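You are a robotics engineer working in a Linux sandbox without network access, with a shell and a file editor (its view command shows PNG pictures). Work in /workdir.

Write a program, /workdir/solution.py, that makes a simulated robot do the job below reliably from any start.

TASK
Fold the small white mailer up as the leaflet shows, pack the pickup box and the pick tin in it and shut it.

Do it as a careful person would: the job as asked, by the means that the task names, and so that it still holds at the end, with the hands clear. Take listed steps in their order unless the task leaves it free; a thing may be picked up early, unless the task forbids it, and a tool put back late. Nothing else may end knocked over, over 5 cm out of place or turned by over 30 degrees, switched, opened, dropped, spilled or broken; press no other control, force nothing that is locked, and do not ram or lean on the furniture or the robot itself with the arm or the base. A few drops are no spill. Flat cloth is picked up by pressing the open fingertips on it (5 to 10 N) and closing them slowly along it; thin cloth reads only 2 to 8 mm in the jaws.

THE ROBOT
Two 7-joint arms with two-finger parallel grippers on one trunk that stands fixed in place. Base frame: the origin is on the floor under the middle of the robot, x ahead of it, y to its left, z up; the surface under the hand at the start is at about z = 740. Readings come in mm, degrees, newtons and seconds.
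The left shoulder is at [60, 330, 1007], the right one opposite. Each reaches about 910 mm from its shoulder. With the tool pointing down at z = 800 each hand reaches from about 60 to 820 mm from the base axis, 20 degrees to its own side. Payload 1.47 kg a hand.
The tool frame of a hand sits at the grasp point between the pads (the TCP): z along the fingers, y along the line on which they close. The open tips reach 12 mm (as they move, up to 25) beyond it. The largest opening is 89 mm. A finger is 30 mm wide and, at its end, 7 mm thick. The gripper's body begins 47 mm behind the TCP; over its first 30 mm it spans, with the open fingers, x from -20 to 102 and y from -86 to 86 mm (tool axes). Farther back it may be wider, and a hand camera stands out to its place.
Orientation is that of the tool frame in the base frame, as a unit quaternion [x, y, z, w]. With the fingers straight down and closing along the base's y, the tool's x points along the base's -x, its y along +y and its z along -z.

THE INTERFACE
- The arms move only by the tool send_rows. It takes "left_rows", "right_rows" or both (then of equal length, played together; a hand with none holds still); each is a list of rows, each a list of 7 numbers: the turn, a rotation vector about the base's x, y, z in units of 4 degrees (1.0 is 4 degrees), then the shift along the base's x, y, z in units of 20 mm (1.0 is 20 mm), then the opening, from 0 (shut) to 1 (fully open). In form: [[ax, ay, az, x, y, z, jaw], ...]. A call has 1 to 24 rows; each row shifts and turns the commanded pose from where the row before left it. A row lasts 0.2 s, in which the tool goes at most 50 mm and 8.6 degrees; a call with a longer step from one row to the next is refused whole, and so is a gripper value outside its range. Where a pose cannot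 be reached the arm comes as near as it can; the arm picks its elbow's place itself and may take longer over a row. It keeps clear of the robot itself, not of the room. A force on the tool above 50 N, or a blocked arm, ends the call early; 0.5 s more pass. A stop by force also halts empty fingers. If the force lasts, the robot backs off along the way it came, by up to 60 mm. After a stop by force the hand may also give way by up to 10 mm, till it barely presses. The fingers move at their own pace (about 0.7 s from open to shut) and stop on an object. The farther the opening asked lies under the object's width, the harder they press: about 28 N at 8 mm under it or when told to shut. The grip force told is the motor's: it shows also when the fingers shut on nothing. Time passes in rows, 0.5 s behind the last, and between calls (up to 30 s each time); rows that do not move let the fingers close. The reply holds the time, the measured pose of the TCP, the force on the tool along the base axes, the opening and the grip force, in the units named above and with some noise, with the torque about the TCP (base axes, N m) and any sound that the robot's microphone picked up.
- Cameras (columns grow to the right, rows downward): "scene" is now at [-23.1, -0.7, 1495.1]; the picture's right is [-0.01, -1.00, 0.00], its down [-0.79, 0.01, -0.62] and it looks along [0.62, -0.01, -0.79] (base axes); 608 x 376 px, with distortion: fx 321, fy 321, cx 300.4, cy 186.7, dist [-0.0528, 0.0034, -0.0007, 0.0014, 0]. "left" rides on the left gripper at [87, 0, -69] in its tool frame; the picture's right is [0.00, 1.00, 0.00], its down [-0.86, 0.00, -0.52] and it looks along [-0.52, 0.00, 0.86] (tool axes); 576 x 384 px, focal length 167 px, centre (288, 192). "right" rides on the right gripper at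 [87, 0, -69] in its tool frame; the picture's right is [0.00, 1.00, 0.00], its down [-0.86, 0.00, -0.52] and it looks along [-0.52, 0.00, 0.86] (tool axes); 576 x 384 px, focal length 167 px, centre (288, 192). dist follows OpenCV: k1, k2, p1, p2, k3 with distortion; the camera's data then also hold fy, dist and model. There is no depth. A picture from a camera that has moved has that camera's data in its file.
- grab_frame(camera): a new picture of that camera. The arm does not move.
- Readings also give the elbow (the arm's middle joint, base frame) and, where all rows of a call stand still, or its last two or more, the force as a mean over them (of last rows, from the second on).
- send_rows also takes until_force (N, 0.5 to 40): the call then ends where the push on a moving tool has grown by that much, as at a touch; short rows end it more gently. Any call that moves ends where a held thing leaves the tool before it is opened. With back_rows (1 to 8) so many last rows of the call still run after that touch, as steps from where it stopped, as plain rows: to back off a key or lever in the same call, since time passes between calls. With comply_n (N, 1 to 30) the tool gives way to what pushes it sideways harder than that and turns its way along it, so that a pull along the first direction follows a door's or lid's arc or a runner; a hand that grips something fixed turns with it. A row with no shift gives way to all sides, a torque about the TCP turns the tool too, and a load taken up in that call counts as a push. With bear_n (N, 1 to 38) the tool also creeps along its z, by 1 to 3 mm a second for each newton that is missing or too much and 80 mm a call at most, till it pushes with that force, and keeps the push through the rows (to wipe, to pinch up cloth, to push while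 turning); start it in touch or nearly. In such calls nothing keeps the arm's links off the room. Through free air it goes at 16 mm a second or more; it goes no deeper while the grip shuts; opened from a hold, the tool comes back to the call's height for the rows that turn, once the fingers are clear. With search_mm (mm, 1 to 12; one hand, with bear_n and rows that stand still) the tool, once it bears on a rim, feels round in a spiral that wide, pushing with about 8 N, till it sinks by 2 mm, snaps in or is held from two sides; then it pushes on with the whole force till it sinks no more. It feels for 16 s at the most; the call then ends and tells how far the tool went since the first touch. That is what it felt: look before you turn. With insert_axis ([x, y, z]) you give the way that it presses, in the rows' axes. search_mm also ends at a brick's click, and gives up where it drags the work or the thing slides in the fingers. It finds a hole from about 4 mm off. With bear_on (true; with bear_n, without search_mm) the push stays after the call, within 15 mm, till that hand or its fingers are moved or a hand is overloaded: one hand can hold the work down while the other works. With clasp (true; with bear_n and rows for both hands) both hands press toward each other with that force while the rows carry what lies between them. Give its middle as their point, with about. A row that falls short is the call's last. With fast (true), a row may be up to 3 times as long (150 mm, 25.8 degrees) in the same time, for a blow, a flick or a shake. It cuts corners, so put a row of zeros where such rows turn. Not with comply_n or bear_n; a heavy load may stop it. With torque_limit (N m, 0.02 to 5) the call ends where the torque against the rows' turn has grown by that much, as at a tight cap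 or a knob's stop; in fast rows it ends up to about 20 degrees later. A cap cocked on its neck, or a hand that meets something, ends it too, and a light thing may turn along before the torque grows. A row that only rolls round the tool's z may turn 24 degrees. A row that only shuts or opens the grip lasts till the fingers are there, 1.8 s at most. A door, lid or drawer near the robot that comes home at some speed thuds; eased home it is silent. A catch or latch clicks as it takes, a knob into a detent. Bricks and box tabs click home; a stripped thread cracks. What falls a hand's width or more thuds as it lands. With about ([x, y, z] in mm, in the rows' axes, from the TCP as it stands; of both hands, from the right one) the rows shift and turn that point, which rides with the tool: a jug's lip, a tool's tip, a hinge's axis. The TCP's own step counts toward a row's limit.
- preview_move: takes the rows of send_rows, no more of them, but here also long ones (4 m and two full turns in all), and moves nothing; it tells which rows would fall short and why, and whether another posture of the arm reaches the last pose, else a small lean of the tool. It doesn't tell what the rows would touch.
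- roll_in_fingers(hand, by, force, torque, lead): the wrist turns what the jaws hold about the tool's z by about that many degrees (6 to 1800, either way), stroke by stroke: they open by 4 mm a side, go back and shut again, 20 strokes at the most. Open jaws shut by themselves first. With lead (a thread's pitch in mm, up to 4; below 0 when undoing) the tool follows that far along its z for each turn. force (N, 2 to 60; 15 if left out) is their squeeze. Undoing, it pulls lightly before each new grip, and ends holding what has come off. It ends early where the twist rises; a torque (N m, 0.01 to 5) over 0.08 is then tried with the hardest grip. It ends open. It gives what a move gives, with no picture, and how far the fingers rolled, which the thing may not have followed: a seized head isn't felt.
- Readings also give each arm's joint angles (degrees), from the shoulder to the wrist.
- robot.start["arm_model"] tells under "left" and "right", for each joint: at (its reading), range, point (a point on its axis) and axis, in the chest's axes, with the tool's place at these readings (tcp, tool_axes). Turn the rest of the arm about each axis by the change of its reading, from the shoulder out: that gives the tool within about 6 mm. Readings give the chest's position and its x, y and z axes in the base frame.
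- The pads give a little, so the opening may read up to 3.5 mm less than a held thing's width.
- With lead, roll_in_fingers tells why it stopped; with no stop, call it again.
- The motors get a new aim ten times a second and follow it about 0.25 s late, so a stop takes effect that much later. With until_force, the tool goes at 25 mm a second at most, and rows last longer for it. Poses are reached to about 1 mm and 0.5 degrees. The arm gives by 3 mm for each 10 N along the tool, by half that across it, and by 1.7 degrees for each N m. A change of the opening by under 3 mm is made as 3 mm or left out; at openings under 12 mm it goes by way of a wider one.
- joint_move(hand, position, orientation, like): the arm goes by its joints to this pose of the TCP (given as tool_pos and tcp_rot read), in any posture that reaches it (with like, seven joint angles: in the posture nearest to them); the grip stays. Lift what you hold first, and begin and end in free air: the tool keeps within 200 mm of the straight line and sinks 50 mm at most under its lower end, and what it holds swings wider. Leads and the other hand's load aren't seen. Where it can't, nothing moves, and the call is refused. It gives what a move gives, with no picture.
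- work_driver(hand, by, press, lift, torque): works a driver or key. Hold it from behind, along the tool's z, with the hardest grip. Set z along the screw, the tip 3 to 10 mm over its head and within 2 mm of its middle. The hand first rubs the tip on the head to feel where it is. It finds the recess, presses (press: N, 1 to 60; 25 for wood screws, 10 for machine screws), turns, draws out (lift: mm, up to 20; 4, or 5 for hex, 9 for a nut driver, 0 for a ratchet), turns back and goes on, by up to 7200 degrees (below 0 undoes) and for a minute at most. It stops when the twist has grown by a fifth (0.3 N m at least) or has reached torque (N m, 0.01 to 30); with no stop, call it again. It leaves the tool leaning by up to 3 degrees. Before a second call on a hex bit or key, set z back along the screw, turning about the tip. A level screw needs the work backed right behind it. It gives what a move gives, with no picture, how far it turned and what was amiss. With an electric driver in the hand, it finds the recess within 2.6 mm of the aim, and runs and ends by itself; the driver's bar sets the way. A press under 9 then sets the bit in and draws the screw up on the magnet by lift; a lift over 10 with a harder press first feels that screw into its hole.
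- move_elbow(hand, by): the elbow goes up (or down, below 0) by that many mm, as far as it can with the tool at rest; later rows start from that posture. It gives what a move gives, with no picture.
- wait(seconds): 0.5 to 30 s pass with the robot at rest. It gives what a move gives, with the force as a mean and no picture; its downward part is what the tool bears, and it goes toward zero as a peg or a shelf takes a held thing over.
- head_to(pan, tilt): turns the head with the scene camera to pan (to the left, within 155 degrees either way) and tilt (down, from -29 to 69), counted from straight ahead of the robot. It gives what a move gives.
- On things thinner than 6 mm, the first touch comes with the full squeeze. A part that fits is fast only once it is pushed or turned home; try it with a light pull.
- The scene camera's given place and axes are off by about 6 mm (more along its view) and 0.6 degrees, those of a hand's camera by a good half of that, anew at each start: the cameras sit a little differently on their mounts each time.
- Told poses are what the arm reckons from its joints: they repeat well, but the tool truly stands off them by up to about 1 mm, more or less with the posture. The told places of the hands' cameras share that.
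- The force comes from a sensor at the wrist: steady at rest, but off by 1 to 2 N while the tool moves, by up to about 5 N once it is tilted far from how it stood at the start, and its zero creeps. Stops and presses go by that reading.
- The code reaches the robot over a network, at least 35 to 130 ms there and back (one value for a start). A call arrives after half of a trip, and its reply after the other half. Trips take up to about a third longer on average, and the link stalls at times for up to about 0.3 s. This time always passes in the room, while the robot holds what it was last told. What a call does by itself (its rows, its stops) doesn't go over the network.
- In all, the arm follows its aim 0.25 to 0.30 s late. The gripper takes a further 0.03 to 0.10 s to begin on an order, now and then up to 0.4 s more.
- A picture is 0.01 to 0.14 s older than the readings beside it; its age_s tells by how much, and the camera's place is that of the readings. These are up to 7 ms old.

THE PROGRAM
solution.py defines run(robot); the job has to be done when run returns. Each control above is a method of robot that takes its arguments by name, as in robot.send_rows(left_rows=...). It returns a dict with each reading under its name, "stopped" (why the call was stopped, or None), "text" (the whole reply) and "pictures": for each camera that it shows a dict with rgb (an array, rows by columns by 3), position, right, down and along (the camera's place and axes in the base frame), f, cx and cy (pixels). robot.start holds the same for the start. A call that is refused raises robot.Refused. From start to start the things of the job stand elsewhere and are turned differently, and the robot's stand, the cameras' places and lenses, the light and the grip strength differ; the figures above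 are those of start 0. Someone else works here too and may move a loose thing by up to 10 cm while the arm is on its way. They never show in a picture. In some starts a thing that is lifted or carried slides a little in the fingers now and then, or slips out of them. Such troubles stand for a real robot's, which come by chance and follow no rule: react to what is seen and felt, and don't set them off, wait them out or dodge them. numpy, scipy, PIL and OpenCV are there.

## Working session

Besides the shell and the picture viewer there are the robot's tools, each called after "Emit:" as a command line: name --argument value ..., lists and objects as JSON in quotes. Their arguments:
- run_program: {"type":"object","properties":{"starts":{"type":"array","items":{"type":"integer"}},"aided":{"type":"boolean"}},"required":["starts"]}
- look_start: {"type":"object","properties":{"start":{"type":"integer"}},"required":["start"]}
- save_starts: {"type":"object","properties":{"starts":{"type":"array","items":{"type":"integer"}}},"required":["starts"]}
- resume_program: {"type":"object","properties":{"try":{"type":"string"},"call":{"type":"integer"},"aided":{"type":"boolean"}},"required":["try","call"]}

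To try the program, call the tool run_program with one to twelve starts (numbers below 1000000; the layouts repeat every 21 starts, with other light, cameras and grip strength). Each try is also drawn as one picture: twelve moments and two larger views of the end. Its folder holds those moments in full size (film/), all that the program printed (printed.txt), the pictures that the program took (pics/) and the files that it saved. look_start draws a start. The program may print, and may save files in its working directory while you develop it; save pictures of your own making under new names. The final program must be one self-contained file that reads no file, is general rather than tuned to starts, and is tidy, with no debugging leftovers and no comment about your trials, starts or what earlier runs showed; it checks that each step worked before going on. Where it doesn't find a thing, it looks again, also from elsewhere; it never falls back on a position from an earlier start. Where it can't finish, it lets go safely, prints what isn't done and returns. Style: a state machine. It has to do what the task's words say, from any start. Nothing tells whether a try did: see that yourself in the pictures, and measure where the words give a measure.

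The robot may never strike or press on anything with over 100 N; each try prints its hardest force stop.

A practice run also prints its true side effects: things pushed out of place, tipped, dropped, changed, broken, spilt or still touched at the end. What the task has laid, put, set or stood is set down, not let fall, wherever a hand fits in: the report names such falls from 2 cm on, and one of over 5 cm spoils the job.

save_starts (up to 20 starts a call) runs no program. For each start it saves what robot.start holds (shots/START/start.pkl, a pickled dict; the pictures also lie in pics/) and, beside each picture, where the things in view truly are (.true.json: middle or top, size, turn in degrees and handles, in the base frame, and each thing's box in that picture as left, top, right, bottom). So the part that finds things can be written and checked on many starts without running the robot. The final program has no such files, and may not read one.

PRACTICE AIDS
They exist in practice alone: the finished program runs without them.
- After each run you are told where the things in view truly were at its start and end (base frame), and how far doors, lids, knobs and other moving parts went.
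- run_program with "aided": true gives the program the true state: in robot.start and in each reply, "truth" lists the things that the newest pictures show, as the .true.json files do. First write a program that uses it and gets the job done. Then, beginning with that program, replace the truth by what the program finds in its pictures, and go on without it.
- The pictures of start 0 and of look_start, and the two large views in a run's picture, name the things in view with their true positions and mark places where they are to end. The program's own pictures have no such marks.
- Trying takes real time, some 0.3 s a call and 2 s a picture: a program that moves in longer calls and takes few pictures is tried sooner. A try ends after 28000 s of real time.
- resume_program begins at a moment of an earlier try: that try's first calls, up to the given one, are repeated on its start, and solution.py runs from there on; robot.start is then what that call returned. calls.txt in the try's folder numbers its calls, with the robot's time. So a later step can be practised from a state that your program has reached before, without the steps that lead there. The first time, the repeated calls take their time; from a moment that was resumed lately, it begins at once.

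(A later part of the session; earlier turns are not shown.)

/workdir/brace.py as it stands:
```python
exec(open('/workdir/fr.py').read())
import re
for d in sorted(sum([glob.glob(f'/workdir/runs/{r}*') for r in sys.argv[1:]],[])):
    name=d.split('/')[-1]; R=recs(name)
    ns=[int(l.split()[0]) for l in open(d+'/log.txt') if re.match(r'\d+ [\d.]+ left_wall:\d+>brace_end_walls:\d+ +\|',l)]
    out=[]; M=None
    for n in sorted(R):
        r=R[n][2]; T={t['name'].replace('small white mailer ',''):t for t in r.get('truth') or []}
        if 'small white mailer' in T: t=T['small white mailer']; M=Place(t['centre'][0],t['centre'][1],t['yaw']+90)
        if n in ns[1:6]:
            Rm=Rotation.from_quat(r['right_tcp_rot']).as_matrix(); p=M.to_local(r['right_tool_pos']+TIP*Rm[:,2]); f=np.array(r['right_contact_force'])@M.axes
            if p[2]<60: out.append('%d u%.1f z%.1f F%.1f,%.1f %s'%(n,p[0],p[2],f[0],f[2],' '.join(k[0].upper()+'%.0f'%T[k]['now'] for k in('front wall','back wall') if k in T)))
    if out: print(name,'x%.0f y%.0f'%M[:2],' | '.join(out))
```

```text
truly, at the end (base frame, mm): small white mailer left wall top middle [480.0, 97.0, 800.0], turned to 90.5 degrees (shut 90.0, open 0.0); small white mailer right wall top middle [478.0, -73.0, 800.0], turned to 91.9 degrees (shut 90.0, open 0.0); small white mailer left outer wall middle [480.0, 100.0, 771.0], turned to 89.5 degrees (shut 90.0, open 0.0); small white mailer right outer wall middle [478.0, -77.0, 771.0], turned to 89.5 degrees (shut 90.0, open 0.0); small white mailer left inner wall middle [480.0, 93.0, 771.0], turned to 88.8 degrees (shut 90.0, open 0.0); small white mailer right inner wall middle [478.0, -70.0, 771.0], turned to 87.4 degrees (shut 90.0, open 0.0); small white mailer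 lid middle [480.0, 12.0, 798.0], turned to 91.3 degrees (shut 90.0, open 0.0); small white mailer front wall middle [425.0, 12.0, 771.0], turned to 89.2 degrees (shut 90.0, open 0.0); small white mailer tuck flap middle [428.0, 12.0, 770.0], turned to 88.2 degrees (shut 90.0, open 0.0); mailer leaflet middle [760.0, 296.0, 873.0], turned -86.0 degrees; amplifier chassis middle [470.0, 405.0, 624.0], turned -90.0 degrees; fittings tray middle [475.0, -200.0, 578.0], turned -90.0 degrees
truly, parts that move: small white mailer left back ear turns from 90 (shut) to 0 (open) degrees: 0 at the start, -40.5 to 154.4 on the way, 89.5 at the end; small white mailer left inner wall turns from 90 (shut) to 0 (open) degrees: 0 at the start, 0 to 110.2 on the way, 88.8 at the end; small white mailer left lid wing turns from 90 (shut) to 0 (open) degrees: 0 at the start, 0 to 172 on the way, 90 at the end; small white mailer left wall top turns from 90 (shut) to 0 (open) degrees: 0 at the start, 0 to 98.9 on the way, 90.5 at the end; small white mailer left outer wall turns from 90 (shut) to 0 (open) degrees: -0 at the start, -0 to 90.5 on the way, 89.5 at the end; small white mailer front wall turns from 90 (shut) to 0 (open) degrees: 0 at the start, 0 to 157.7 on the way, 89.2 at the end; small white mailer right front ear turns from 90 (shut) to 0 (open) degrees: -0 at the start, -64.2 to 157.2 on the way, 89.5 at the end; small white mailer back wall turns from 90 (shut) to 0 (open) degrees: -0 at the start, -0.1 to 150.9 on the way, 91.2 at the end
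The mailer is folded, packed and shut.
end t 611.0 calls 316 T=88 L=91 B=91 F=90 lbe=90 rbe=90 ro=90 lo=90 rfe=90 lfe=90 li=89 lt=91 rw=88 ri=87 rt=92 lw=90

start 58: the program ran to its end; ended at 606 s after 316 calls; force stops 1, the hardest at 50 N; side effects: none; picture: runs/069_start58/film.png
truly, at the start (base frame, mm): small white mailer middle [471.0, -55.0, 741.0], turned -97.0 degrees; pickup box middle [539.0, 278.0, 749.0], turned -98.0 degrees; small white mailer inside top [475.0, -56.0, 743.0], turned -97.0 degrees; pick tin middle [532.0, -305.0, 748.0], turned 9.0 degrees; small white mailer right outer wall middle [457.0, -172.0, 741.0], turned to -0.0 degrees (shut 90.0, open 0.0); small white mailer right wall top middle [453.0, -205.0, 741.0], turned to 0.0 degrees (shut 90.0, open 0.0); small white mailer right front ear middle [376.0, -153.0, 741.0], turned to -0.0 degrees (shut 90.0, open 0.0); small white mailer right inner wall middle [449.0, -237.0, 741.0], turned to 0.0 degrees (shut 90.0, open 0.0); small white mailer left inner wall middle [494.0, 127.0, 741.0], turned to 0.0 degrees (shut 90.0, open 0.0); small white mailer right back ear middle [539.0, -173.0, 741.0], turned to 0.0 degrees (shut 90.0, open 0.0); small white mailer left wall top middle [490.0, 95.0, 741.0], turned to 0.0 degrees (shut 90.0, open 0.0); small white mailer left front ear middle [403.0, 63.0, 741.0], turned to -0.0 degrees (shut 90.0, open 0.0); small white mailer left outer wall middle [486.0, 62.0, 741.0], turned to -0.0 degrees (shut 90.0, open 0.0); small white mailer front wall middle [389.0, -45.0, 741.0], turned to 0.0 degrees (shut 90.0, open 0.0); small white mailer back wall middle [554.0, -65.0, 741.0], turned to -0.0 degrees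 (shut 90.0, open 0.0); small white mailer left back ear middle [566.0, 43.0, 741.0], turned to 0.0 degrees (shut 90.0, open 0.0)
truly, at the end (base frame, mm): small white mailer right wall top middle [472.0, -75.0, 801.0], turned to 80.5 degrees (shut 90.0, open 0.0); small white mailer left wall top middle [473.0, 95.0, 800.0], turned to 93.4 degrees (shut 90.0, open 0.0); small white mailer right outer wall middle [472.0, -79.0, 771.0], turned to 89.6 degrees (shut 90.0, open 0.0); small white mailer left outer wall middle [474.0, 98.0, 771.0], turned to 89.5 degrees (shut 90.0, open 0.0); small white mailer right inner wall middle [472.0, -72.0, 773.0], turned to 98.7 degrees (shut 90.0, open 0.0); small white mailer left inner wall middle [473.0, 91.0, 771.0], turned to 85.9 degrees (shut 90.0, open 0.0); small white mailer lid middle [473.0, 10.0, 798.0], turned to 91.3 degrees (shut 90.0, open 0.0); small white mailer front wall middle [418.0, 10.0, 771.0], turned to 89.2 degrees (shut 90.0, open 0.0); small white mailer tuck flap middle [421.0, 10.0, 770.0], turned to 88.2 degrees (shut 90.0, open 0.0); mailer leaflet middle [749.0, 396.0, 873.0], turned -93.0 degrees
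truly, parts that move: small white mailer right outer wall turns from 90 (shut) to 0 (open) degrees: -0 at the start, -0.3 to 90.4 on the way, 89.6 at the end; small white mailer right wall top turns from 90 (shut) to 0 (open) degrees: 0 at the start, 0 to 98.7 on the way, 80.5 at the end; small white mailer right front ear turns from 90 (shut) to 0 (open) degrees: -0 at the start, -56.5 to 157.3 on the way, 89.5 at the end; small white mailer right inner wall turns from 90 (shut) to 0 (open) degrees: 0 at the start, 0 to 110.2 on the way, 98.7 at the end; small white mailer left inner wall turns from 90 (shut) to 0 (open) degrees: 0 at the start, 0 to 109.6 on the way, 85.9 at the end; small white mailer right back ear turns from 90 (shut) to 0 (open) degrees: 0 at the start, -24.5 to 150.9 on the way, 89.5 at the end; small white mailer left wall top turns from 90 (shut) to 0 (open) degrees: 0 at the start, -0.1 to 99 on the way, 93.4 at the end; small white mailer left front ear turns from 90 (shut) to 0 (open) degrees: -0 at the start, -56.5 to 151.8 on the way, 89.5 at the end
The mailer is folded, packed and shut.
end t 605.6 calls 316 T=88 L=91 B=91 F=89 rbe=90 rfe=90 lbe=90 lfe=90 ro=90 rt=80 li=86 lt=94 lo=90 rw=92 ri=99 lw=90

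start 60: the program ran to its end; ended at 592 s after 299 calls; force stops 1, the hardest at 50 N; side effects: none; picture: runs/069_start60/film.png
truly, at the start (base frame, mm): small white mailer middle [511.0, -25.0, 741.0], turned -99.0 degrees; pickup box middle [515.0, 314.0, 749.0], turned -84.0 degrees; small white mailer inside top [515.0, -26.0, 743.0], turned -99.0 degrees; pick tin middle [503.0, -298.0, 748.0], turned -18.0 degrees; small white mailer right inner wall middle [483.0, -206.0, 741.0], turned to 0.0 degrees (shut 90.0, open 0.0); small white mailer right wall top middle [488.0, -174.0, 741.0], turned to 0.0 degrees (shut 90.0, open 0.0); small white mailer right front ear middle [413.0, -120.0, 741.0], turned to -0.0 degrees (shut 90.0, open 0.0); small white mailer right outer wall middle [493.0, -142.0, 741.0], turned to -0.0 degrees (shut 90.0, open 0.0); small white mailer left front ear middle [447.0, 95.0, 741.0], turned to -0.0 degrees (shut 90.0, open 0.0); small white mailer left inner wall middle [539.0, 156.0, 741.0], turned to 0.0 degrees (shut 90.0, open 0.0); small white mailer left wall top middle [534.0, 124.0, 741.0], turned to 0.0 degrees (shut 90.0, open 0.0); small white mailer left outer wall middle [529.0, 92.0, 741.0], turned to -0.0 degrees (shut 90.0, open 0.0); small white mailer right back ear middle [576.0, -145.0, 741.0], turned to 0.0 degrees (shut 90.0, open 0.0); small white mailer front wall middle [429.0, -12.0, 741.0], turned to 0.0 degrees (shut 90.0, open 0.0); small white mailer left back ear middle [609.0, 70.0, 741.0], turned to 0.0 degrees (shut 90.0, open 0.0); small white mailer back wall middle [594.0, -38.0, 741.0], turned to -0.0 degrees (shut 90.0, open 0.0)
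truly, at the end (base frame, mm): small white mailer left wall top middle [477.0, 98.0, 800.0], turned to 91.2 degrees (shut 90.0, open 0.0); small white mailer right wall top middle [475.0, -73.0, 800.0], turned to 90.8 degrees (shut 90.0, open 0.0); small white mailer left outer wall middle [477.0, 101.0, 771.0], turned to 89.5 degrees (shut 90.0, open 0.0); small white mailer right outer wall middle [475.0, -76.0, 771.0], turned to 89.5 degrees (shut 90.0, open 0.0); small white mailer left inner wall middle [477.0, 94.0, 771.0], turned to 88.1 degrees (shut 90.0, open 0.0); small white mailer right inner wall middle [475.0, -69.0, 771.0], turned to 88.5 degrees (shut 90.0, open 0.0); small white mailer lid middle [476.0, 12.0, 798.0], turned to 91.4 degrees (shut 90.0, open 0.0); small white mailer front wall middle [421.0, 13.0, 771.0], turned to 89.2 degrees (shut 90.0, open 0.0); small white mailer tuck flap middle [424.0, 13.0, 770.0], turned to 88.2 degrees (shut 90.0, open 0.0); mailer leaflet middle [725.0, 395.0, 873.0], turned -87.0 degrees
truly, parts that move: small white mailer right inner wall turns from 90 (shut) to 0 (open) degrees: 0 at the start, 0 to 109.9 on the way, 88.5 at the end; small white mailer right wall top turns from 90 (shut) to 0 (open) degrees: 0 at the start, 0 to 98.7 on the way, 90.8 at the end; small white mailer right front ear turns from 90 (shut) to 0 (open) degrees: -0 at the start, -66.5 to 156.1 on the way, 89.5 at the end; small white mailer right outer wall turns from 90 (shut) to 0 (open) degrees: -0 at the start, -0.3 to 90.4 on the way, 89.5 at the end; small white mailer left front ear turns from 90 (shut) to 0 (open) degrees: -0 at the start, -66.5 to 158 on the way, 89.5 at the end; small white mailer left inner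 wall turns from 90 (shut) to 0 (open) degrees: 0 at the start, 0 to 109.8 on the way, 88.1 at the end; small white mailer left wall top turns from 90 (shut) to 0 (open) degrees: 0 at the start, 0 to 98.8 on the way, 91.2 at the end; small white mailer left outer wall turns from 90 (shut) to 0 (open) degrees: -0 at the start, -0 to 90.5 on the way, 89.5 at the end
The mailer is folded, packed and shut.
end t 591.5 calls 299 T=88 L=91 B=91 F=89 lbe=90 rbe=90 rfe=90 lfe=90 ro=90 li=88 lt=91 lo=90 rw=88 ri=89 rt=90 lw=91

start 62: the program ran to its end; ended at 612 s after 315 calls; force stops 1, the hardest at 50 N; side effects: none; picture: runs/069_start62/film.png
truly, at the start (base frame, mm): small white mailer middle [563.0, 43.0, 741.0], turned -90.0 degrees; pickup box middle [575.0, 417.0, 749.0], turned -91.0 degrees; small white mailer inside top [567.0, 43.0, 743.0], turned -90.0 degrees; pick tin middle [580.0, -210.0, 748.0], turned 0.0 degrees; small white mailer left front ear middle [480.0, 151.0, 741.0], turned to -0.0 degrees (shut 90.0, open 0.0); small white mailer left inner wall middle [562.0, 226.0, 741.0], turned to 0.0 degrees (shut 90.0, open 0.0); small white mailer left wall top middle [562.0, 193.0, 741.0], turned to 0.0 degrees (shut 90.0, open 0.0); small white mailer left outer wall middle [562.0, 161.0, 741.0], turned to -0.0 degrees (shut 90.0, open 0.0); small white mailer front wall middle [479.0, 42.0, 741.0], turned to 0.0 degrees (shut 90.0, open 0.0); small white mailer left back ear middle [644.0, 151.0, 741.0], turned to 0.0 degrees (shut 90.0, open 0.0); small white mailer back wall middle [646.0, 43.0, 741.0], turned to -0.0 degrees (shut 90.0, open 0.0); small white mailer left lid wing middle [728.0, 142.0,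 741.0], turned to 0.0 degrees (shut 90.0, open 0.0); small white mailer right front ear middle [481.0, -66.0, 741.0], turned to -0.0 degrees (shut 90.0, open 0.0); small white mailer lid middle [728.0, 43.0, 741.0], turned to -0.0 degrees (shut 90.0, open 0.0); small white mailer right outer wall middle [563.0, -75.0, 741.0], turned to -0.0 degrees (shut 90.0, open 0.0); valve tray middle [525.0, 295.0, 579.0], turned -90.0 degrees
truly, at the end (base frame, mm): small white mailer left wall top middle [482.0, 97.0, 800.0], turned to 93.2 degrees (shut 90.0, open 0.0); small white mailer right wall top middle [480.0, -74.0, 801.0], turned to 89.8 degrees (shut 90.0, open 0.0); small white mailer left outer wall middle [482.0, 100.0, 771.0], turned to 89.5 degrees (shut 90.0, open 0.0); small white mailer right outer wall middle [480.0, -77.0, 771.0], turned to 89.5 degrees (shut 90.0, open 0.0); small white mailer left inner wall middle [482.0, 93.0, 771.0], turned to 86.1 degrees (shut 90.0, open 0.0); small white mailer right inner wall middle [480.0, -70.0, 772.0], turned to 89.5 degrees (shut 90.0, open 0.0); small white mailer lid middle [482.0, 11.0, 798.0], turned to 91.3 degrees (shut 90.0, open 0.0); small white mailer front wall middle [427.0, 12.0, 771.0], turned to 89.2 degrees (shut 90.0, open 0.0); small white mailer tuck flap middle [430.0, 12.0, 770.0], turned to 88.2 degrees (shut 90.0, open 0.0)
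truly, parts that move: small white mailer left front ear turns from 90 (shut) to 0 (open) degrees: -0 at the start, -52.1 to 151.7 on the way, 89.5 at the end; small white mailer left inner wall turns from 90 (shut) to 0 (open) degrees: 0 at the start, 0 to 109.9 on the way, 86.1 at the end; small white mailer left wall top turns from 90 (shut) to 0 (open) degrees: 0 at the start, 0 to 98 on the way, 93.2 at the end; small white mailer left outer wall turns from 90 (shut) to 0 (open) degrees: -0 at the start, -0 to 90.5 on the way, 89.5 at the end; small white mailer front wall turns from 90 (shut) to 0 (open) degrees: 0 at the start, 0 to 154.3 on the way, 89.2 at the end; small white mailer left back ear turns from 90 (shut) to 0 (open) degrees: 0 at the start, -44.5 to 151.8 on the way, 89.5 at the end; small white mailer back wall turns from 90 (shut) to 0 (open) degrees: -0 at the start, -0 to 152 on the way, 91.2 at the end; small white mailer left lid wing turns from 90 (shut) to 0 (open) degrees: 0 at the start, 0 to 172 on the way, 89.7 at the end
The mailer is folded, packed and shut.
end t 612.0 calls 315 rbe=90 T=88 L=91 B=91 F=90 lbe=90 rfe=90 lfe=90 ro=90 li=86 lt=94 lo=90 rw=89 ri=90 rt=90 lw=90

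start 66: the program ran to its end; ended at 605 s after 314 calls; force stops 1, the hardest at 50 N; side effects: none; picture: runs/069_start66/film.png
truly, at the start (base frame, mm): small white mailer middle [604.0, -25.0, 741.0], turned -84.0 degrees; pickup box middle [601.0, 291.0, 749.0], turned -113.0 degrees; small white mailer inside top [608.0, -24.0, 743.0], turned -84.0 degrees; pick tin middle [610.0, -289.0, 748.0], turned 17.0 degrees; small white mailer left front ear middle [511.0, 75.0, 741.0], turned to -0.0 degrees (shut 90.0, open 0.0); small white mailer left inner wall middle [585.0, 158.0, 741.0], turned to 0.0 degrees (shut 90.0, open 0.0); small white mailer left wall top middle [588.0, 125.0, 741.0], turned to 0.0 degrees (shut 90.0, open 0.0); small white mailer left outer wall middle [591.0, 93.0, 741.0], turned to -0.0 degrees (shut 90.0, open 0.0); small white mailer front wall middle [521.0, -33.0, 741.0], turned to 0.0 degrees (shut 90.0, open 0.0); small white mailer left back ear middle [674.0, 92.0, 741.0], turned to 0.0 degrees (shut 90.0, open 0.0); small white mailer back wall middle [687.0, -16.0, 741.0], turned to -0.0 degrees (shut 90.0, open 0.0); small white mailer right front ear middle [534.0, -141.0, 741.0], turned to -0.0 degrees (shut 90.0, open 0.0); preamp valve middle [498.0, 195.0, 608.0], turned -102.0 degrees; small white mailer left lid wing middle [759.0, 91.0, 741.0], turned to 0.0 degrees (shut 90.0, open 0.0); preamp valve middle [498.0, 275.0, 608.0], turned -81.0 degrees; small white mailer right outer wall middle [616.0, -142.0, 741.0], turned to -0.0 degrees (shut 90.0, open 0.0)
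truly, at the end (base frame, mm): small white mailer left wall top middle [493.0, 99.0, 800.0], turned to 93.1 degrees (shut 90.0, open 0.0); small white mailer right wall top middle [492.0, -72.0, 800.0], turned to 91.0 degrees (shut 90.0, open 0.0); small white mailer left outer wall middle [493.0, 102.0, 771.0], turned to 89.5 degrees (shut 90.0, open 0.0); small white mailer right outer wall middle [492.0, -75.0, 771.0], turned to 89.5 degrees (shut 90.0, open 0.0); small white mailer left inner wall middle [493.0, 95.0, 771.0], turned to 86.2 degrees (shut 90.0, open 0.0); small white mailer right inner wall middle [492.0, -68.0, 771.0], turned to 88.3 degrees (shut 90.0, open 0.0); small white mailer lid middle [493.0, 13.0, 798.0], turned to 91.3 degrees (shut 90.0, open 0.0); small white mailer front wall middle [438.0, 14.0, 771.0], turned to 89.2 degrees (shut 90.0, open 0.0); small white mailer tuck flap middle [441.0, 14.0, 770.0], turned to 88.2 degrees (shut 90.0, open 0.0); small white mailer back wall middle [546.0, 13.0, 771.0], turned to 91.2 degrees (shut 90.0, open 0.0); preamp valve middle [498.0, 275.0, 608.0], turned -81.0 degrees; preamp valve middle [498.0, 195.0, 608.0], turned -102.0 degrees; lamp jewel middle [498.0, -180.0, 585.0], turned -90.0 degrees; preamp valve middle [498.0, 115.0, 608.0], turned -82.0 degrees
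truly, parts that move: small white mailer left front ear turns from 90 (shut) to 0 (open) degrees: -0 at the start, -55.2 to 155.1 on the way, 89.5 at the end; small white mailer left inner wall turns from 90 (shut) to 0 (open) degrees: 0 at the start, 0 to 105.5 on the way, 86.2 at the end; small white mailer left wall top turns from 90 (shut) to 0 (open) degrees: 0 at the start, 0 to 99 on the way, 93.1 at the end; small white mailer left outer wall turns from 90 (shut) to 0 (open) degrees: -0 at the start, -0 to 90.5 on the way, 89.5 at the end; small white mailer front wall turns from 90 (shut) to 0 (open) degrees: 0 at the start, 0 to 155.1 on the way, 89.2 at the end; small white mailer left back ear turns from 90 (shut) to 0 (open) degrees: 0 at the start, -34.6 to 153.2 on the way, 89.5 at the end; small white mailer back wall turns from 90 (shut) to 0 (open) degrees: -0 at the start, -0.1 to 149.4 on the way, 91.2 at the end; small white mailer right front ear turns from 90 (shut) to 0 (open) degrees: -0 at the start, -55.2 to 153.9 on the way, 89.5 at the end
call 127 LEFT_EARS: the left hand was blocked
The mailer is folded, packed and shut.
end t 604.6 calls 314 rbe=90 ro=90 T=88 L=91 B=91 F=89 lbe=90 rfe=90 lfe=90 li=86 lt=93 lo=90 rw=88 ri=88 rt=91 lw=90

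start 69: the program ran to its end; ended at 645 s after 332 calls; force stops 0; side effects: none; picture: runs/069_start69/film.png
truly, at the start (base frame, mm): small white mailer middle [613.0, -157.0, 741.0], turned -42.0 degrees; pickup box middle [624.0, 211.0, 749.0], turned -84.0 degrees; small white mailer inside top [615.0, -154.0, 743.0], turned -42.0 degrees; pick tin middle [610.0, -398.0, 748.0], turned 17.0 degrees; small white mailer right front ear middle [638.0, -291.0, 741.0], turned to -0.0 degrees (shut 90.0, open 0.0); small white mailer front wall middle [557.0, -219.0, 741.0], turned to 0.0 degrees (shut 90.0, open 0.0); small white mailer right outer wall middle [700.0, -236.0, 741.0], turned to -0.0 degrees (shut 90.0, open 0.0); small white mailer right wall top middle [725.0, -258.0, 741.0], turned to 0.0 degrees (shut 90.0, open 0.0); small white mailer left front ear middle [477.0, -145.0, 741.0], turned to -0.0 degrees (shut 90.0, open 0.0); small white mailer right inner wall middle [749.0, -279.0, 741.0], turned to 0.0 degrees (shut 90.0, open 0.0); small white mailer left inner wall middle [477.0, -34.0, 741.0], turned to 0.0 degrees (shut 90.0, open 0.0); small white mailer left wall top middle [501.0, -56.0, 741.0], turned to 0.0 degrees (shut 90.0, open 0.0); small white mailer left back ear middle [587.0, -23.0, 741.0], turned to 0.0 degrees (shut 90.0, open 0.0); small white mailer left lid wing middle [651.0, 32.0, 741.0], turned to 0.0 degrees (shut 90.0, open 0.0); small white mailer left outer wall middle [525.0, -78.0, 741.0], turned to -0.0 degrees (shut 90.0, open 0.0); small white mailer right back ear middle [748.0, -169.0, 741.0], turned to 0.0 degrees (shut 90.0, open 0.0)
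truly, at the end (base frame, mm): small white mailer left wall top middle [493.0, 99.0, 801.0], turned to 90.3 degrees (shut 90.0, open 0.0); small white mailer right wall top middle [492.0, -71.0, 801.0], turned to 87.3 degrees (shut 90.0, open 0.0); small white mailer left outer wall middle [494.0, 102.0, 771.0], turned to 89.5 degrees (shut 90.0, open 0.0); small white mailer right outer wall middle [492.0, -75.0, 771.0], turned to 89.5 degrees (shut 90.0, open 0.0); small white mailer left inner wall middle [493.0, 95.0, 771.0], turned to 89.1 degrees (shut 90.0, open 0.0); small white mailer right inner wall middle [492.0, -68.0, 772.0], turned to 92.0 degrees (shut 90.0, open 0.0); small white mailer lid middle [493.0, 14.0, 798.0], turned to 91.3 degrees (shut 90.0, open 0.0); small white mailer front wall middle [438.0, 14.0, 771.0], turned to 89.2 degrees (shut 90.0, open 0.0); small white mailer tuck flap middle [441.0, 14.0, 770.0], turned to 88.2 degrees (shut 90.0, open 0.0); preamp valve middle [498.0, 175.0, 608.0], turned -81.0 degrees; lamp jewel middle [498.0, -280.0, 585.0], turned -90.0 degrees; fuse cap middle [498.0, -200.0, 587.0], turned -90.0 degrees; amplifier chassis middle [570.0, 405.0, 624.0], turned -90.0 degrees
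truly, parts that move: small white mailer right front ear turns from 90 (shut) to 0 (open) degrees: -0 at the start, -53.1 to 153.9 on the way, 89.5 at the end; small white mailer front wall turns from 90 (shut) to 0 (open) degrees: 0 at the start, 0 to 154.4 on the way, 89.2 at the end; small white mailer right outer wall turns from 90 (shut) to 0 (open) degrees: -0 at the start, -1.6 to 90.4 on the way, 89.5 at the end; small white mailer right wall top turns from 90 (shut) to 0 (open) degrees: 0 at the start, 0 to 98.9 on the way, 87.3 at the end; small white mailer left front ear turns from 90 (shut) to 0 (open) degrees: -0 at the start, -53.1 to 154.9 on the way, 89.5 at the end; small white mailer right inner wall turns from 90 (shut) to 0 (open) degrees: 0 at the start, 0 to 108.9 on the way, 92 at the end; small white mailer left inner wall turns from 90 (shut) to 0 (open) degrees: 0 at the start, 0 to 109.4 on the way, 89.1 at the end; small white mailer left wall top turns from 90 (shut) to 0 (open) degrees: 0 at the start, 0 to 99 on the way, 90.3 at the end
The mailer is folded, packed and shut.
end t 644.9 calls 332 ro=90 rbe=90 T=88 L=91 B=91 F=89 lbe=90 rfe=90 lfe=90 rt=87 li=89 lt=90 lo=90 ri=92 rw=88 lw=90

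start 77: the program ran to its end; ended at 634 s after 310 calls; force stops 0; side effects: none; picture: runs/069_start77/film.png
truly, at the start (base frame, mm): small white mailer middle [568.0, 80.0, 741.0], turned 147.0 degrees; pickup box middle [577.0, 349.0, 749.0], turned -105.0 degrees; small white mailer inside top [566.0, 76.0, 743.0], turned 147.0 degrees; pick tin middle [569.0, -256.0, 748.0], turned 1.0 degrees; small white mailer tuck flap middle [436.0, -125.0, 741.0], turned to -0.0 degrees (shut 90.0, open 0.0); small white mailer lid middle [478.0, -60.0, 741.0], turned to -0.0 degrees (shut 90.0, open 0.0); small white mailer left lid wing middle [561.0, -113.0, 741.0], turned to 0.0 degrees (shut 90.0, open 0.0); small white mailer back wall middle [523.0, 9.0, 741.0], turned to -0.0 degrees (shut 90.0, open 0.0); small white mailer right lid wing middle [395.0, -7.0, 741.0], turned to 0.0 degrees (shut 90.0, open 0.0); small white mailer right inner wall middle [414.0, 179.0, 741.0], turned to 0.0 degrees (shut 90.0, open 0.0); small white mailer left back ear middle [615.0, -48.0, 741.0], turned to 0.0 degrees (shut 90.0, open 0.0); small white mailer right wall top middle [441.0, 161.0, 741.0], turned to 0.0 degrees (shut 90.0, open 0.0); small white mailer right outer wall middle [469.0, 143.0, 741.0], turned to -0.0 degrees (shut 90.0, open 0.0); small white mailer right front ear middle [521.0, 207.0, 741.0], turned to -0.0 degrees (shut 90.0, open 0.0); small white mailer right back ear middle [432.0, 69.0, 741.0], turned to 0.0 degrees (shut 90.0, open 0.0); small white mailer left outer wall middle [667.0, 16.0, 741.0], turned to -0.0 degrees (shut 90.0, open 0.0)
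truly, at the end (base frame, mm): small white mailer right wall top middle [480.0, -75.0, 801.0], turned to 90.0 degrees (shut 90.0, open 0.0); small white mailer left wall top middle [482.0, 96.0, 801.0], turned to 90.2 degrees (shut 90.0, open 0.0); small white mailer right outer wall middle [480.0, -78.0, 771.0], turned to 89.5 degrees (shut 90.0, open 0.0); small white mailer left outer wall middle [482.0, 99.0, 771.0], turned to 89.5 degrees (shut 90.0, open 0.0); small white mailer right inner wall middle [480.0, -71.0, 772.0], turned to 89.3 degrees (shut 90.0, open 0.0); small white mailer left inner wall middle [482.0, 92.0, 771.0], turned to 89.1 degrees (shut 90.0, open 0.0); small white mailer lid middle [481.0, 10.0, 798.0], turned to 91.4 degrees (shut 90.0, open 0.0); small white mailer front wall middle [427.0, 11.0, 771.0], turned to 89.2 degrees (shut 90.0, open 0.0); small white mailer tuck flap middle [430.0, 11.0, 770.0], turned to 88.2 degrees (shut 90.0, open 0.0); small white mailer back wall middle [534.0, 10.0, 771.0], turned to 91.1 degrees (shut 90.0, open 0.0); mailer leaflet middle [787.0, 465.0, 873.0], turned -86.0 degrees
truly, parts that move: small white mailer tuck flap turns from 90 (shut) to 0 (open) degrees: -0 at the start, -3.2 to 110.5 on the way, 88.2 at the end; small white mailer lid turns from 90 (shut) to 0 (open) degrees: -0 at the start, -34.8 to 91.4 on the way, 91.4 at the end; small white mailer left lid wing turns from 90 (shut) to 0 (open) degrees: 0 at the start, -0.2 to 172 on the way, 91.2 at the end; small white mailer back wall turns from 90 (shut) to 0 (open) degrees: -0 at the start, -0.3 to 146 on the way, 91.1 at the end; small white mailer right lid wing turns from 90 (shut) to 0 (open) degrees: 0 at the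 start, -1.5 to 172 on the way, 91.2 at the end; small white mailer right inner wall turns from 90 (shut) to 0 (open) degrees: 0 at the start, 0 to 109.7 on the way, 89.3 at the end; small white mailer left back ear turns from 90 (shut) to 0 (open) degrees: 0 at the start, -23.9 to 152.5 on the way, 89.5 at the end; small white mailer right wall top turns from 90 (shut) to 0 (open) degrees: 0 at the start, 0 to 98.9 on the way, 90 at the end
The mailer is folded, packed and shut.
end t 634.1 calls 310 T=88 L=91 B=91 F=89 lbe=90 rbe=90 ro=90 rfe=90 lfe=90 lo=90 li=89 lt=90 rw=91 ri=90 rt=90 lw=91
```

```bash
cd /workdir && python3 lg.py 069_start47 160 200 -v | cut -c1-210; python3 brace.py 069 068 | cut -c1-200
```

```text
##### 069_start47
160 locate:957 left #
161 locate:957 right #
   fit ['left', 'right'] 51 496,0,0 share 0.80
   locate: err 0.5,-0.5,0.4 before 0.1,2.2,0.3
162 left_wall:1464>grip_front_wall:1325  |R -54,-43,23 F-0,-0,0 w2.6 # M@497,2,742,0,0 F=90
163 locate:957 left #
   fit ['left'] 51 496,4,0 share 0.94
   locate: err -0.7,2.0,0.5 before -0.5,-1.5,0.4
164 raise_side_wall:1391>nudge_ears:1358  |L 0,152,41 F0,0,0 w36.0 # M@497,3,742,0,0
165 left_wall:1464>raise_side_wall:1392  |L -0,240,130 F1,-0,-0 #
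166 left_wall:1464>raise_side_wall:1395  |L -1,203,13 F0,1,-0 |R -54,-46,29 F-0,-0,0.0 w2.6 # M@497,5,755,1,9 ro=8 lo=1
167 left_wall:1464>raise_side_wall:1397  |L 0,78,94 F0,3,1 |R -52,-42,22 F-0,-1,4 w3.3 # M@499,5,0,0 li=13 lt=30 lo=90 lfe=90 lbe=92 ro=1
168 left_wall:1464>raise_side_wall:1399  |L 0.0,70,93 F1,1,1 |r -53,-42,22 F0,-0,4 w3.3 # M@497,6,742,1,0 li=10 lt=32
169 left_wall:1464>raise_side_wall:1402 left #
170 left_wall:1464>raise_side_wall:1403  |L -0,78,80 F0,2,1 w50.5 |r -53,-42,22 F0,0,4 w2.6 # M@498,6,742,0,0 li=12 lt=50 lbe=96
171 left_wall:1465>leave_front_wall:1333  |R -54,-65,86 F-0,-0,-0 w30.0 # M@498,1,0,0 li=11 lt=52 F=88 ro=-0
172 left_wall:1466>brace_end_walls:1446  |R 0,-150,150 F-0,-0,-1 w87.5 # F=87
173 locate:957 right #
   fit ['right'] 51 499,-0,1 share 0.88
   locate: err 0.6,-1.3,0.6 before -1.7,3.0,0.5
174 left_wall:1466>brace_end_walls:1450  |R 4,-87,40 F0,-0,6 w90.1 # li=10 lt=54 lbe=90 rw=-1 B=81
175 left_wall:1466>brace_end_walls:1451  |R 3,-87,48 F2,-0,9 w57.8 # rbe=80 B=93
176 left_wall:1466>brace_end_walls:1456  |R -1,-88,78 F-0,-0,-0 w55.1 # M@498,0,0,0 rbe=79 rfe=75 L=-20 >> stopped in row 1 (right hand): the held thing left the tool
177 left_wall:1466>brace_end_walls:1456  |L -2,81,81 F0,1,2 w50.2 |R -1,-88,78 F-0,-0,-1 w55.1 # M@498,-1,0,0 li=9
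178 left_wall:1466>brace_end_walls:1450  |R 2,-87,43 F-1,-2,11 w88.4 # rfe=77 B=87
179 left_wall:1466>brace_end_walls:1451  |R 3,-86,52 F1,-2,18 w57.8 # M@498,0,0,0 rbe=81 rfe=78 B=93
180 left_wall:1466>brace_end_walls:1456  |R -4,-88,77 F-1,0,-1 w55.1 # M@498,-1,0,0 rfe=75 rbe=79 >> stopped in row 1 (right hand): the held thing left the tool
181 left_wall:1466>brace_end_walls:1456  |L -2,82,81 F0,1,1 w50.2 |R -3,-88,77 F-0,0,-0 w55.1 #
182 left_wall:1466>brace_end_walls:1450  |R 1,-87,43 F0,-1,9 w89.1 # rbe=81 rfe=78 B=87
183 left_wall:1466>brace_end_walls:1451  |R 2,-86,52 F1,-1,16 w58.1 # rfe=79 B=93
184 left_wall:1466>brace_end_walls:1456  |R -5,-88,76 F-0,-0,-0 w54.5 # rfe=75 rbe=79 >> stopped in row 1 (right hand): the held thing left the tool
185 left_wall:1466>brace_end_walls:1456  |L -2,82,81 F-0,1,1 w50.2 |R -5,-88,77 F-0,0,-1 w54.5 #
186 left_wall:1466>brace_end_walls:1450  |R 0,-88,43 F-3,-3,13 w89.8 # rfe=76 F=93
187 left_wall:1466>brace_end_walls:1451  |R -1,-86,53 F-1,-3,19 w57.8 # rbe=82 rfe=78 L=-22
188 left_wall:1466>brace_end_walls:1456  |R -6,-88,76 F-0,-0,-0 w54.8 # M@498,-2,0,0 rfe=74 rbe=79 L=-21 >> stopped in row 1 (right hand): the held thing left the tool
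189 left_wall:1466>brace_end_walls:1456  |L -2,81,81 F-0,1,2 w50.5 |R -6,-88,78 F-1,0,-0 w54.8 #
!!!!! SETBACK the end walls do not stand upright
190 let_go:1024  |R -6,-88,168 F-0,-0,-0 w66.7 # F=82 B=81
191 let_go:1024  |L -3,82,171 F0,1,0 w62.4 # M@504,-58,5,0 li=1 lt=30 lbe=77 F=78 lfe=77 lo=51
192 let_go:1024>park:1001  |R 1,-270,250 F-0,0,-0 w66.7 # B=76
193 let_go:1024>park:1003 joint_move |r 0,-269,250 F-0,-0,-0 w66.7 #
194 let_go:1024>park:1001  |L -0,270,250 F0,1,0 w62.4 #
195 let_go:1024>park:1003 joint_move |l -0,270,250 F0,0,-0 w62.4 #
===== LEFT_WALL after call 195 lfe=77 rbe=79 L=-21 B=76 F=78 lbe=77 rfe=74 lo=51 li=1 lt=30
196 park_both:1009>park:1001  |R 1,-269,250 F-0,-0,-0 w66.7 #
197 park_both:1009>park:1003 joint_move |r 1,-270,250 F-1,0,-0 w66.7 #
198 park_both:1009>park:1001  |L 0,270,250 F0,0,-0 w62.4 #
199 park_both:1009>park:1003 joint_move |l 0,269,250 F1,1,-0 w62.4 #
200 left_wall:1462>look_from_both_sides:1352  |L -1,150,150 F0,1,0 |R -0,-150,150 F-0,-0,-0 #
201 374.8 locate:1795>locate:957 left #
068_start17 x480 y13 174 u3.7 z41.0 F-2.3,9.5 F93 | 175 u2.4 z44.9 F0.4,7.6 B90 | 176 u2.1 z44.0 F0.4,6.3 B88
068_start19 x493 y13 194 u4.1 z40.5 F-2.4,8.7 B81 | 195 u1.5 z44.5 F0.3,7.7 B90 | 196 u0.9 z44.3 F0.3,6.8 F89
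068_start21 x480 y11 173 u1.9 z40.7 F-3.5,10.4 F93 | 174 u0.6 z44.4 F0.0,7.5 F92 | 175 u0.1 z43.9 F-0.1,6.8 F90
068_start22 x537 y13 174 u2.5 z39.9 F-1.7,6.4 B80 | 175 u-0.2 z44.9 F0.1,5.9 B90 | 176 u-0.1 z44.4 F-0.2,5.7 B87
068_start23 x481 y11 174 u3.4 z40.9 F-0.8,8.4 B80 | 175 u1.3 z45.6 F0.6,8.5 B88 | 176 u0.4 z45.1 F0.5,6.7 B86
068_start24 x493 y12 178 u3.5 z39.9 F-1.8,7.3 B81 | 179 u0.4 z44.7 F-0.5,7.9 B90 | 180 u0.6 z44.0 F-0.7,6.5 B88
068_start25 x481 y13 177 u1.2 z41.2 F-4.2,11.5 F93 | 178 u-0.6 z44.9 F-0.2,8.2 F92 | 179 u-0.7 z44.6 F-0.4,8.5 F89
068_start27 x493 y13 187 u1.3 z41.9 F-3.6,11.0 F93 | 188 u-0.5 z45.1 F0.1,6.8  | 189 u-1.7 z44.8 F-0.1,5.6 
068_start29 x480 y13 193 u2.1 z41.2 F-4.6,12.3 F93 | 194 u1.2 z44.6 F-0.7,7.9 B90 | 195 u1.7 z44.1 F-0.2,5.4 B87
068_start32 x472 y13 178 u1.4 z40.4 F-3.4,10.3 F93 | 179 u-0.9 z44.6 F-0.2,7.9 F92 | 180 u-0.3 z43.9 F0.2,7.1 F90
068_start35 x481 y12 174 u2.1 z41.9 F-4.8,13.0 F93 | 175 u1.0 z44.4 F0.5,7.7 B91 | 176 u0.4 z43.9 F0.4,7.0 B88
068_start7 x496 y11 157 u0.6 z41.3 F-4.2,11.1 F93 | 158 u-1.1 z44.1 F-0.5,6.3 F92 | 159 u-1.2 z44.1 F-0.3,5.6 F89
069_start47 x491 y10 174 u5.1 z40.4 F0.1,6.2 B81 | 175 u4.7 z47.7 F2.4,8.6 B93 | 178 u4.0 z43.1 F-1.2,10.7 B87
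069_start51 x493 y13 171 u2.7 z40.9 F-3.3,9.4 F93 | 172 u1.8 z45.6 F0.9,8.2  | 173 u0.8 z44.9 F0.4,6.8 B86
069_start52 x490 y14 173 u3.8 z40.8 F-3.1,9.5 F93 | 174 u2.9 z45.1 F0.3,7.6 B88 | 175 u2.0 z45.0 F0.6,6.5 B85
069_start54 x480 y13 192 u2.4 z41.0 F-3.8,11.5 F93 | 193 u0.3 z44.4 F-0.3,7.6 F92 | 194 u-0.4 z44.0 F0.2,5.8 F89
069_start55 x480 y13 174 u4.1 z39.5 F0.1,6.5 B81 | 175 u0.4 z44.3 F0.5,6.1 F92 | 176 u0.5 z43.9 F0.1,5.4 F90
069_start57 x479 y12 175 u2.6 z40.2 F-1.6,7.9 F93 | 176 u1.1 z44.5 F0.1,8.2 B92 | 177 u0.2 z44.0 F-0.4,6.3 B90
069_start58 x473 y10 181 u1.0 z40.7 F-2.9,9.7 F93 | 182 u-1.7 z44.2 F1.0,6.5 F92 | 183 u-2.3 z43.5 F1.0,5.3 F89
069_start60 x476 y12 158 u1.6 z41.1 F-3.8,12.2 F93 | 159 u0.9 z44.6 F1.1,7.9 B92 | 160 u0.3 z44.1 F0.2,7.2 B91
069_start62 x481 y11 176 u0.8 z42.6 F-4.5,13.7 F93 | 177 u-1.3 z44.2 F-0.1,6.3 F92 | 178 u-1.7 z44.1 F-0.1,5.7 F90
069_start66 x493 y13 175 u3.2 z41.2 F-3.5,10.1 F93 | 176 u0.9 z45.1 F-1.1,8.4 F92 | 177 u1.1 z44.3 F-0.2,7.1 F89
069_start69 x493 y14 190 u2.5 z41.0 F-1.0,6.0 F92 | 191 u1.4 z45.4 F0.0,8.4 B88 | 192 u1.3 z44.9 F-0.3,7.0 B86
069_start77 x481 y10 173 u2.0 z41.3 F-3.1,10.9 F93 | 174 u0.1 z45.2 F0.0,7.8  | 175 u-1.0 z44.5 F0.1,6.1 
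```

```bash
cd /workdir && for s in 58 47; do echo "== $s"; python3 lg.py 069_start$s -v | grep "rt=\|ri=\|click" | grep -v "^=====" | tail -22 | cut -c1-200; done; python3 lg.py 069_start66 118 130 -v | cut -c1-220
```

```text
== 58
173 left_wall:1464>raise_side_wall:1395  |L 1,203,14 F1,2,0 |R -53,-46,29 F1,0,-0 w2.7 # M@471,-1,756,-2,9 ro=8 rt=1
191 left_wall:1467>roll_inner_wall:1425  |L 2,80,62 F6,-2,14 |r -1,-86,43 F1,0,4 w64.5 # lt=81 li=99 >> heard: click, click
209 right_wall:1476>raise_side_wall:1395  |L -55,46,29 F0,2,0 w2.7 |R 0,-202,13 F0,-2,-1 # M@471,-9,752,-3,6 ri=3 rt=3 ro=5
210 right_wall:1476>raise_side_wall:1397  |L -53,42,24 F-0,3,9 w3.2 |R 1,-76,93 F-0,-1,0 # M@473,-11,-3,0 ri=12 rt=35 ro=90 rfe=90 rbe=90
211 right_wall:1476>raise_side_wall:1399  |l -53,42,23 F-0,2,8 w2.7 |R -1,-68,93 F1,-1,0.0 # M@472,-11,742,-3,0 ri=10
213 right_wall:1476>raise_side_wall:1403  |l -53,42,23 F1,0,6 w2.7 |R -0,-76,80 F1,-1,1 w50.0 # M@473,-11,742,-3,0 ri=11 rt=56
214 right_wall:1477>roll_inner_wall:1416  |l -53,42,23 F-1,3,10 w2.7 |R -0,-70,68 F1,-1,1 w53.2 # ri=10 rt=69
215 right_wall:1477>roll_inner_wall:1418  |R 0,-73,11 F1,-0,-0 w36.5 # M@473,-8,742,-3,0 ri=52 rt=99 >> stopped in row 10 (right hand): the held thing left the tool
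217 right_wall:1477>roll_inner_wall:1420  |l -52,43,23 F-0,5,7 w2.7 |R 1,-87,15 F2,-4,-2 w9.7 # M@474,-9,742,-3,0 ri=110 rt=70
218 right_wall:1477>roll_inner_wall:1422  |l -52,43,23 F0,4,6 w2.7 |R 1,-85,11 F1,-4,1 w14.3 # M@474,-9,-3,0 ri=99 rt=80 B=89 >> heard: click, click
== 47
356 left_wall:1467>roll_inner_wall:1425  |L 1,80,61 F5,-5,17 |r -0,-88,43 F0,-0,6 w63.7 # M@515,-127,14,0 lt=83 li=96 >> heard: click, click
374 right_wall:1476>raise_side_wall:1395  |L -54,45,29 F1,1,-1 w2.6 |R 1,-202,13 F-1,-0,-0 # M@516,-129,756,14,9 rt=1
375 right_wall:1476>raise_side_wall:1397  |L -53,42,22 F0,4,6 w3.3 |R 1,-76,93 F-1,-2,1 # M@517,-129,14,0 ri=12 rt=33 ro=90 rbe=90 rfe=90 B=88
376 right_wall:1476>raise_side_wall:1399  |l -54,42,21 F0,3,3 w2.6 |R 1,-68,92 F-0,-1,1 # M@516,-130,742,14,0 ri=10 rt=34
378 right_wall:1476>raise_side_wall:1403  |l -54,42,21 F0,3,4 w2.6 |R 1,-76,79 F0,-1,1 w49.5 # M@516,-129,742,14,0 ri=11 rt=54
379 right_wall:1477>roll_inner_wall:1416  |l -53,42,21 F1,2,4 w2.6 |R 2,-70,67 F-1,-1,1 w52.8 # M@517,-129,14,0 ri=10 rt=68
380 right_wall:1477>roll_inner_wall:1418  |l -53,42,21 F1,2,4 w2.6 |R 3,-74,12 F-1,-5,5 w36.0 # ri=51 rt=99
381 right_wall:1477>roll_inner_wall:1420  |l -54,43,21 F-1,4,5 w2.6 |R 1,-87,16 F1,-5,-2 w9.6 # M@515,-129,742,14,0 ri=109 rt=71
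382 right_wall:1477>roll_inner_wall:1422  |l -54,43,21 F-1,5,4 w2.6 |R 1,-84,11 F1,-4,0 w14.5 # M@516,-128,742,14,0 ri=100 ro=90 rt=79
386 right_wall:1477>roll_inner_wall:1425  |l -54,41,21 F1,0,5 w2.6 |R -5,-77,55 F-1,1,4 # M@516,-130,14,0 rt=84 ri=95 B=89 >> heard: click, click
##### 069_start66
118 ears:1364>steady:1050  |R -1,-30,17 F1,-0,0 #
119 ears:1364>steady:1050  |R -1,-30,8 F5,1,17 #
120 ears:1364>steady:1050  |R -1,-30,8 F3,3,18 #
121 ears:1364>steady:1050  |R -1,-30,8 F4,2,19 #
122 ears:1364>steady:1050  |R -1,-30,8 F2,0,20 #
123 ears:1364>steady:1050  |R -1,-30,8 F2,0,20 #
124 locate:957 left #
   fit ['left'] 51 495,7,-0 share 0.74
   locate: err 0.4,-0.4,-0.4 before 1.1,-0.2,-0.3
125 ears:1367  |L 36,64,20 F-1,1,1 |r -0,-30,8 F2,0,20 # lbe=153 B=69
126 ears:1370  |L -1,170,100 F-0,0,1 |r -0,-30,8 F3,0,20 # lbe=77
127 ears:1367  |L -89,125,32 F-2,1,4 |r 1,-33,8 F-3,-2,7 # M@497,4,-2,0 lfe=-23 F=74 B=68 >> stopped in row 11 (left hand): the force on the tool passed its limit at 50 N 
!!!!! SETBACK the left hand was blocked
128 let_go:1024  |L -90,156,115 F-0,-0,0 w12.1 |r 2,-32,8 F0.0,-1,4 # M@499,3,-3,0 F=74 lfe=-22
129 let_go:1024  |R 0,-63,92 F1,-0,0 w12.1 # M@497,4,742,-3,0
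130 let_go:1024>park:1001  |L -0,270,249 F-0,0,0 w12.1 #
131 230.3 let_go:1024>park:1003 joint_move |l 0.1,269.8,250.4 F-0.1,0.1,0.0 w12.1 #
```

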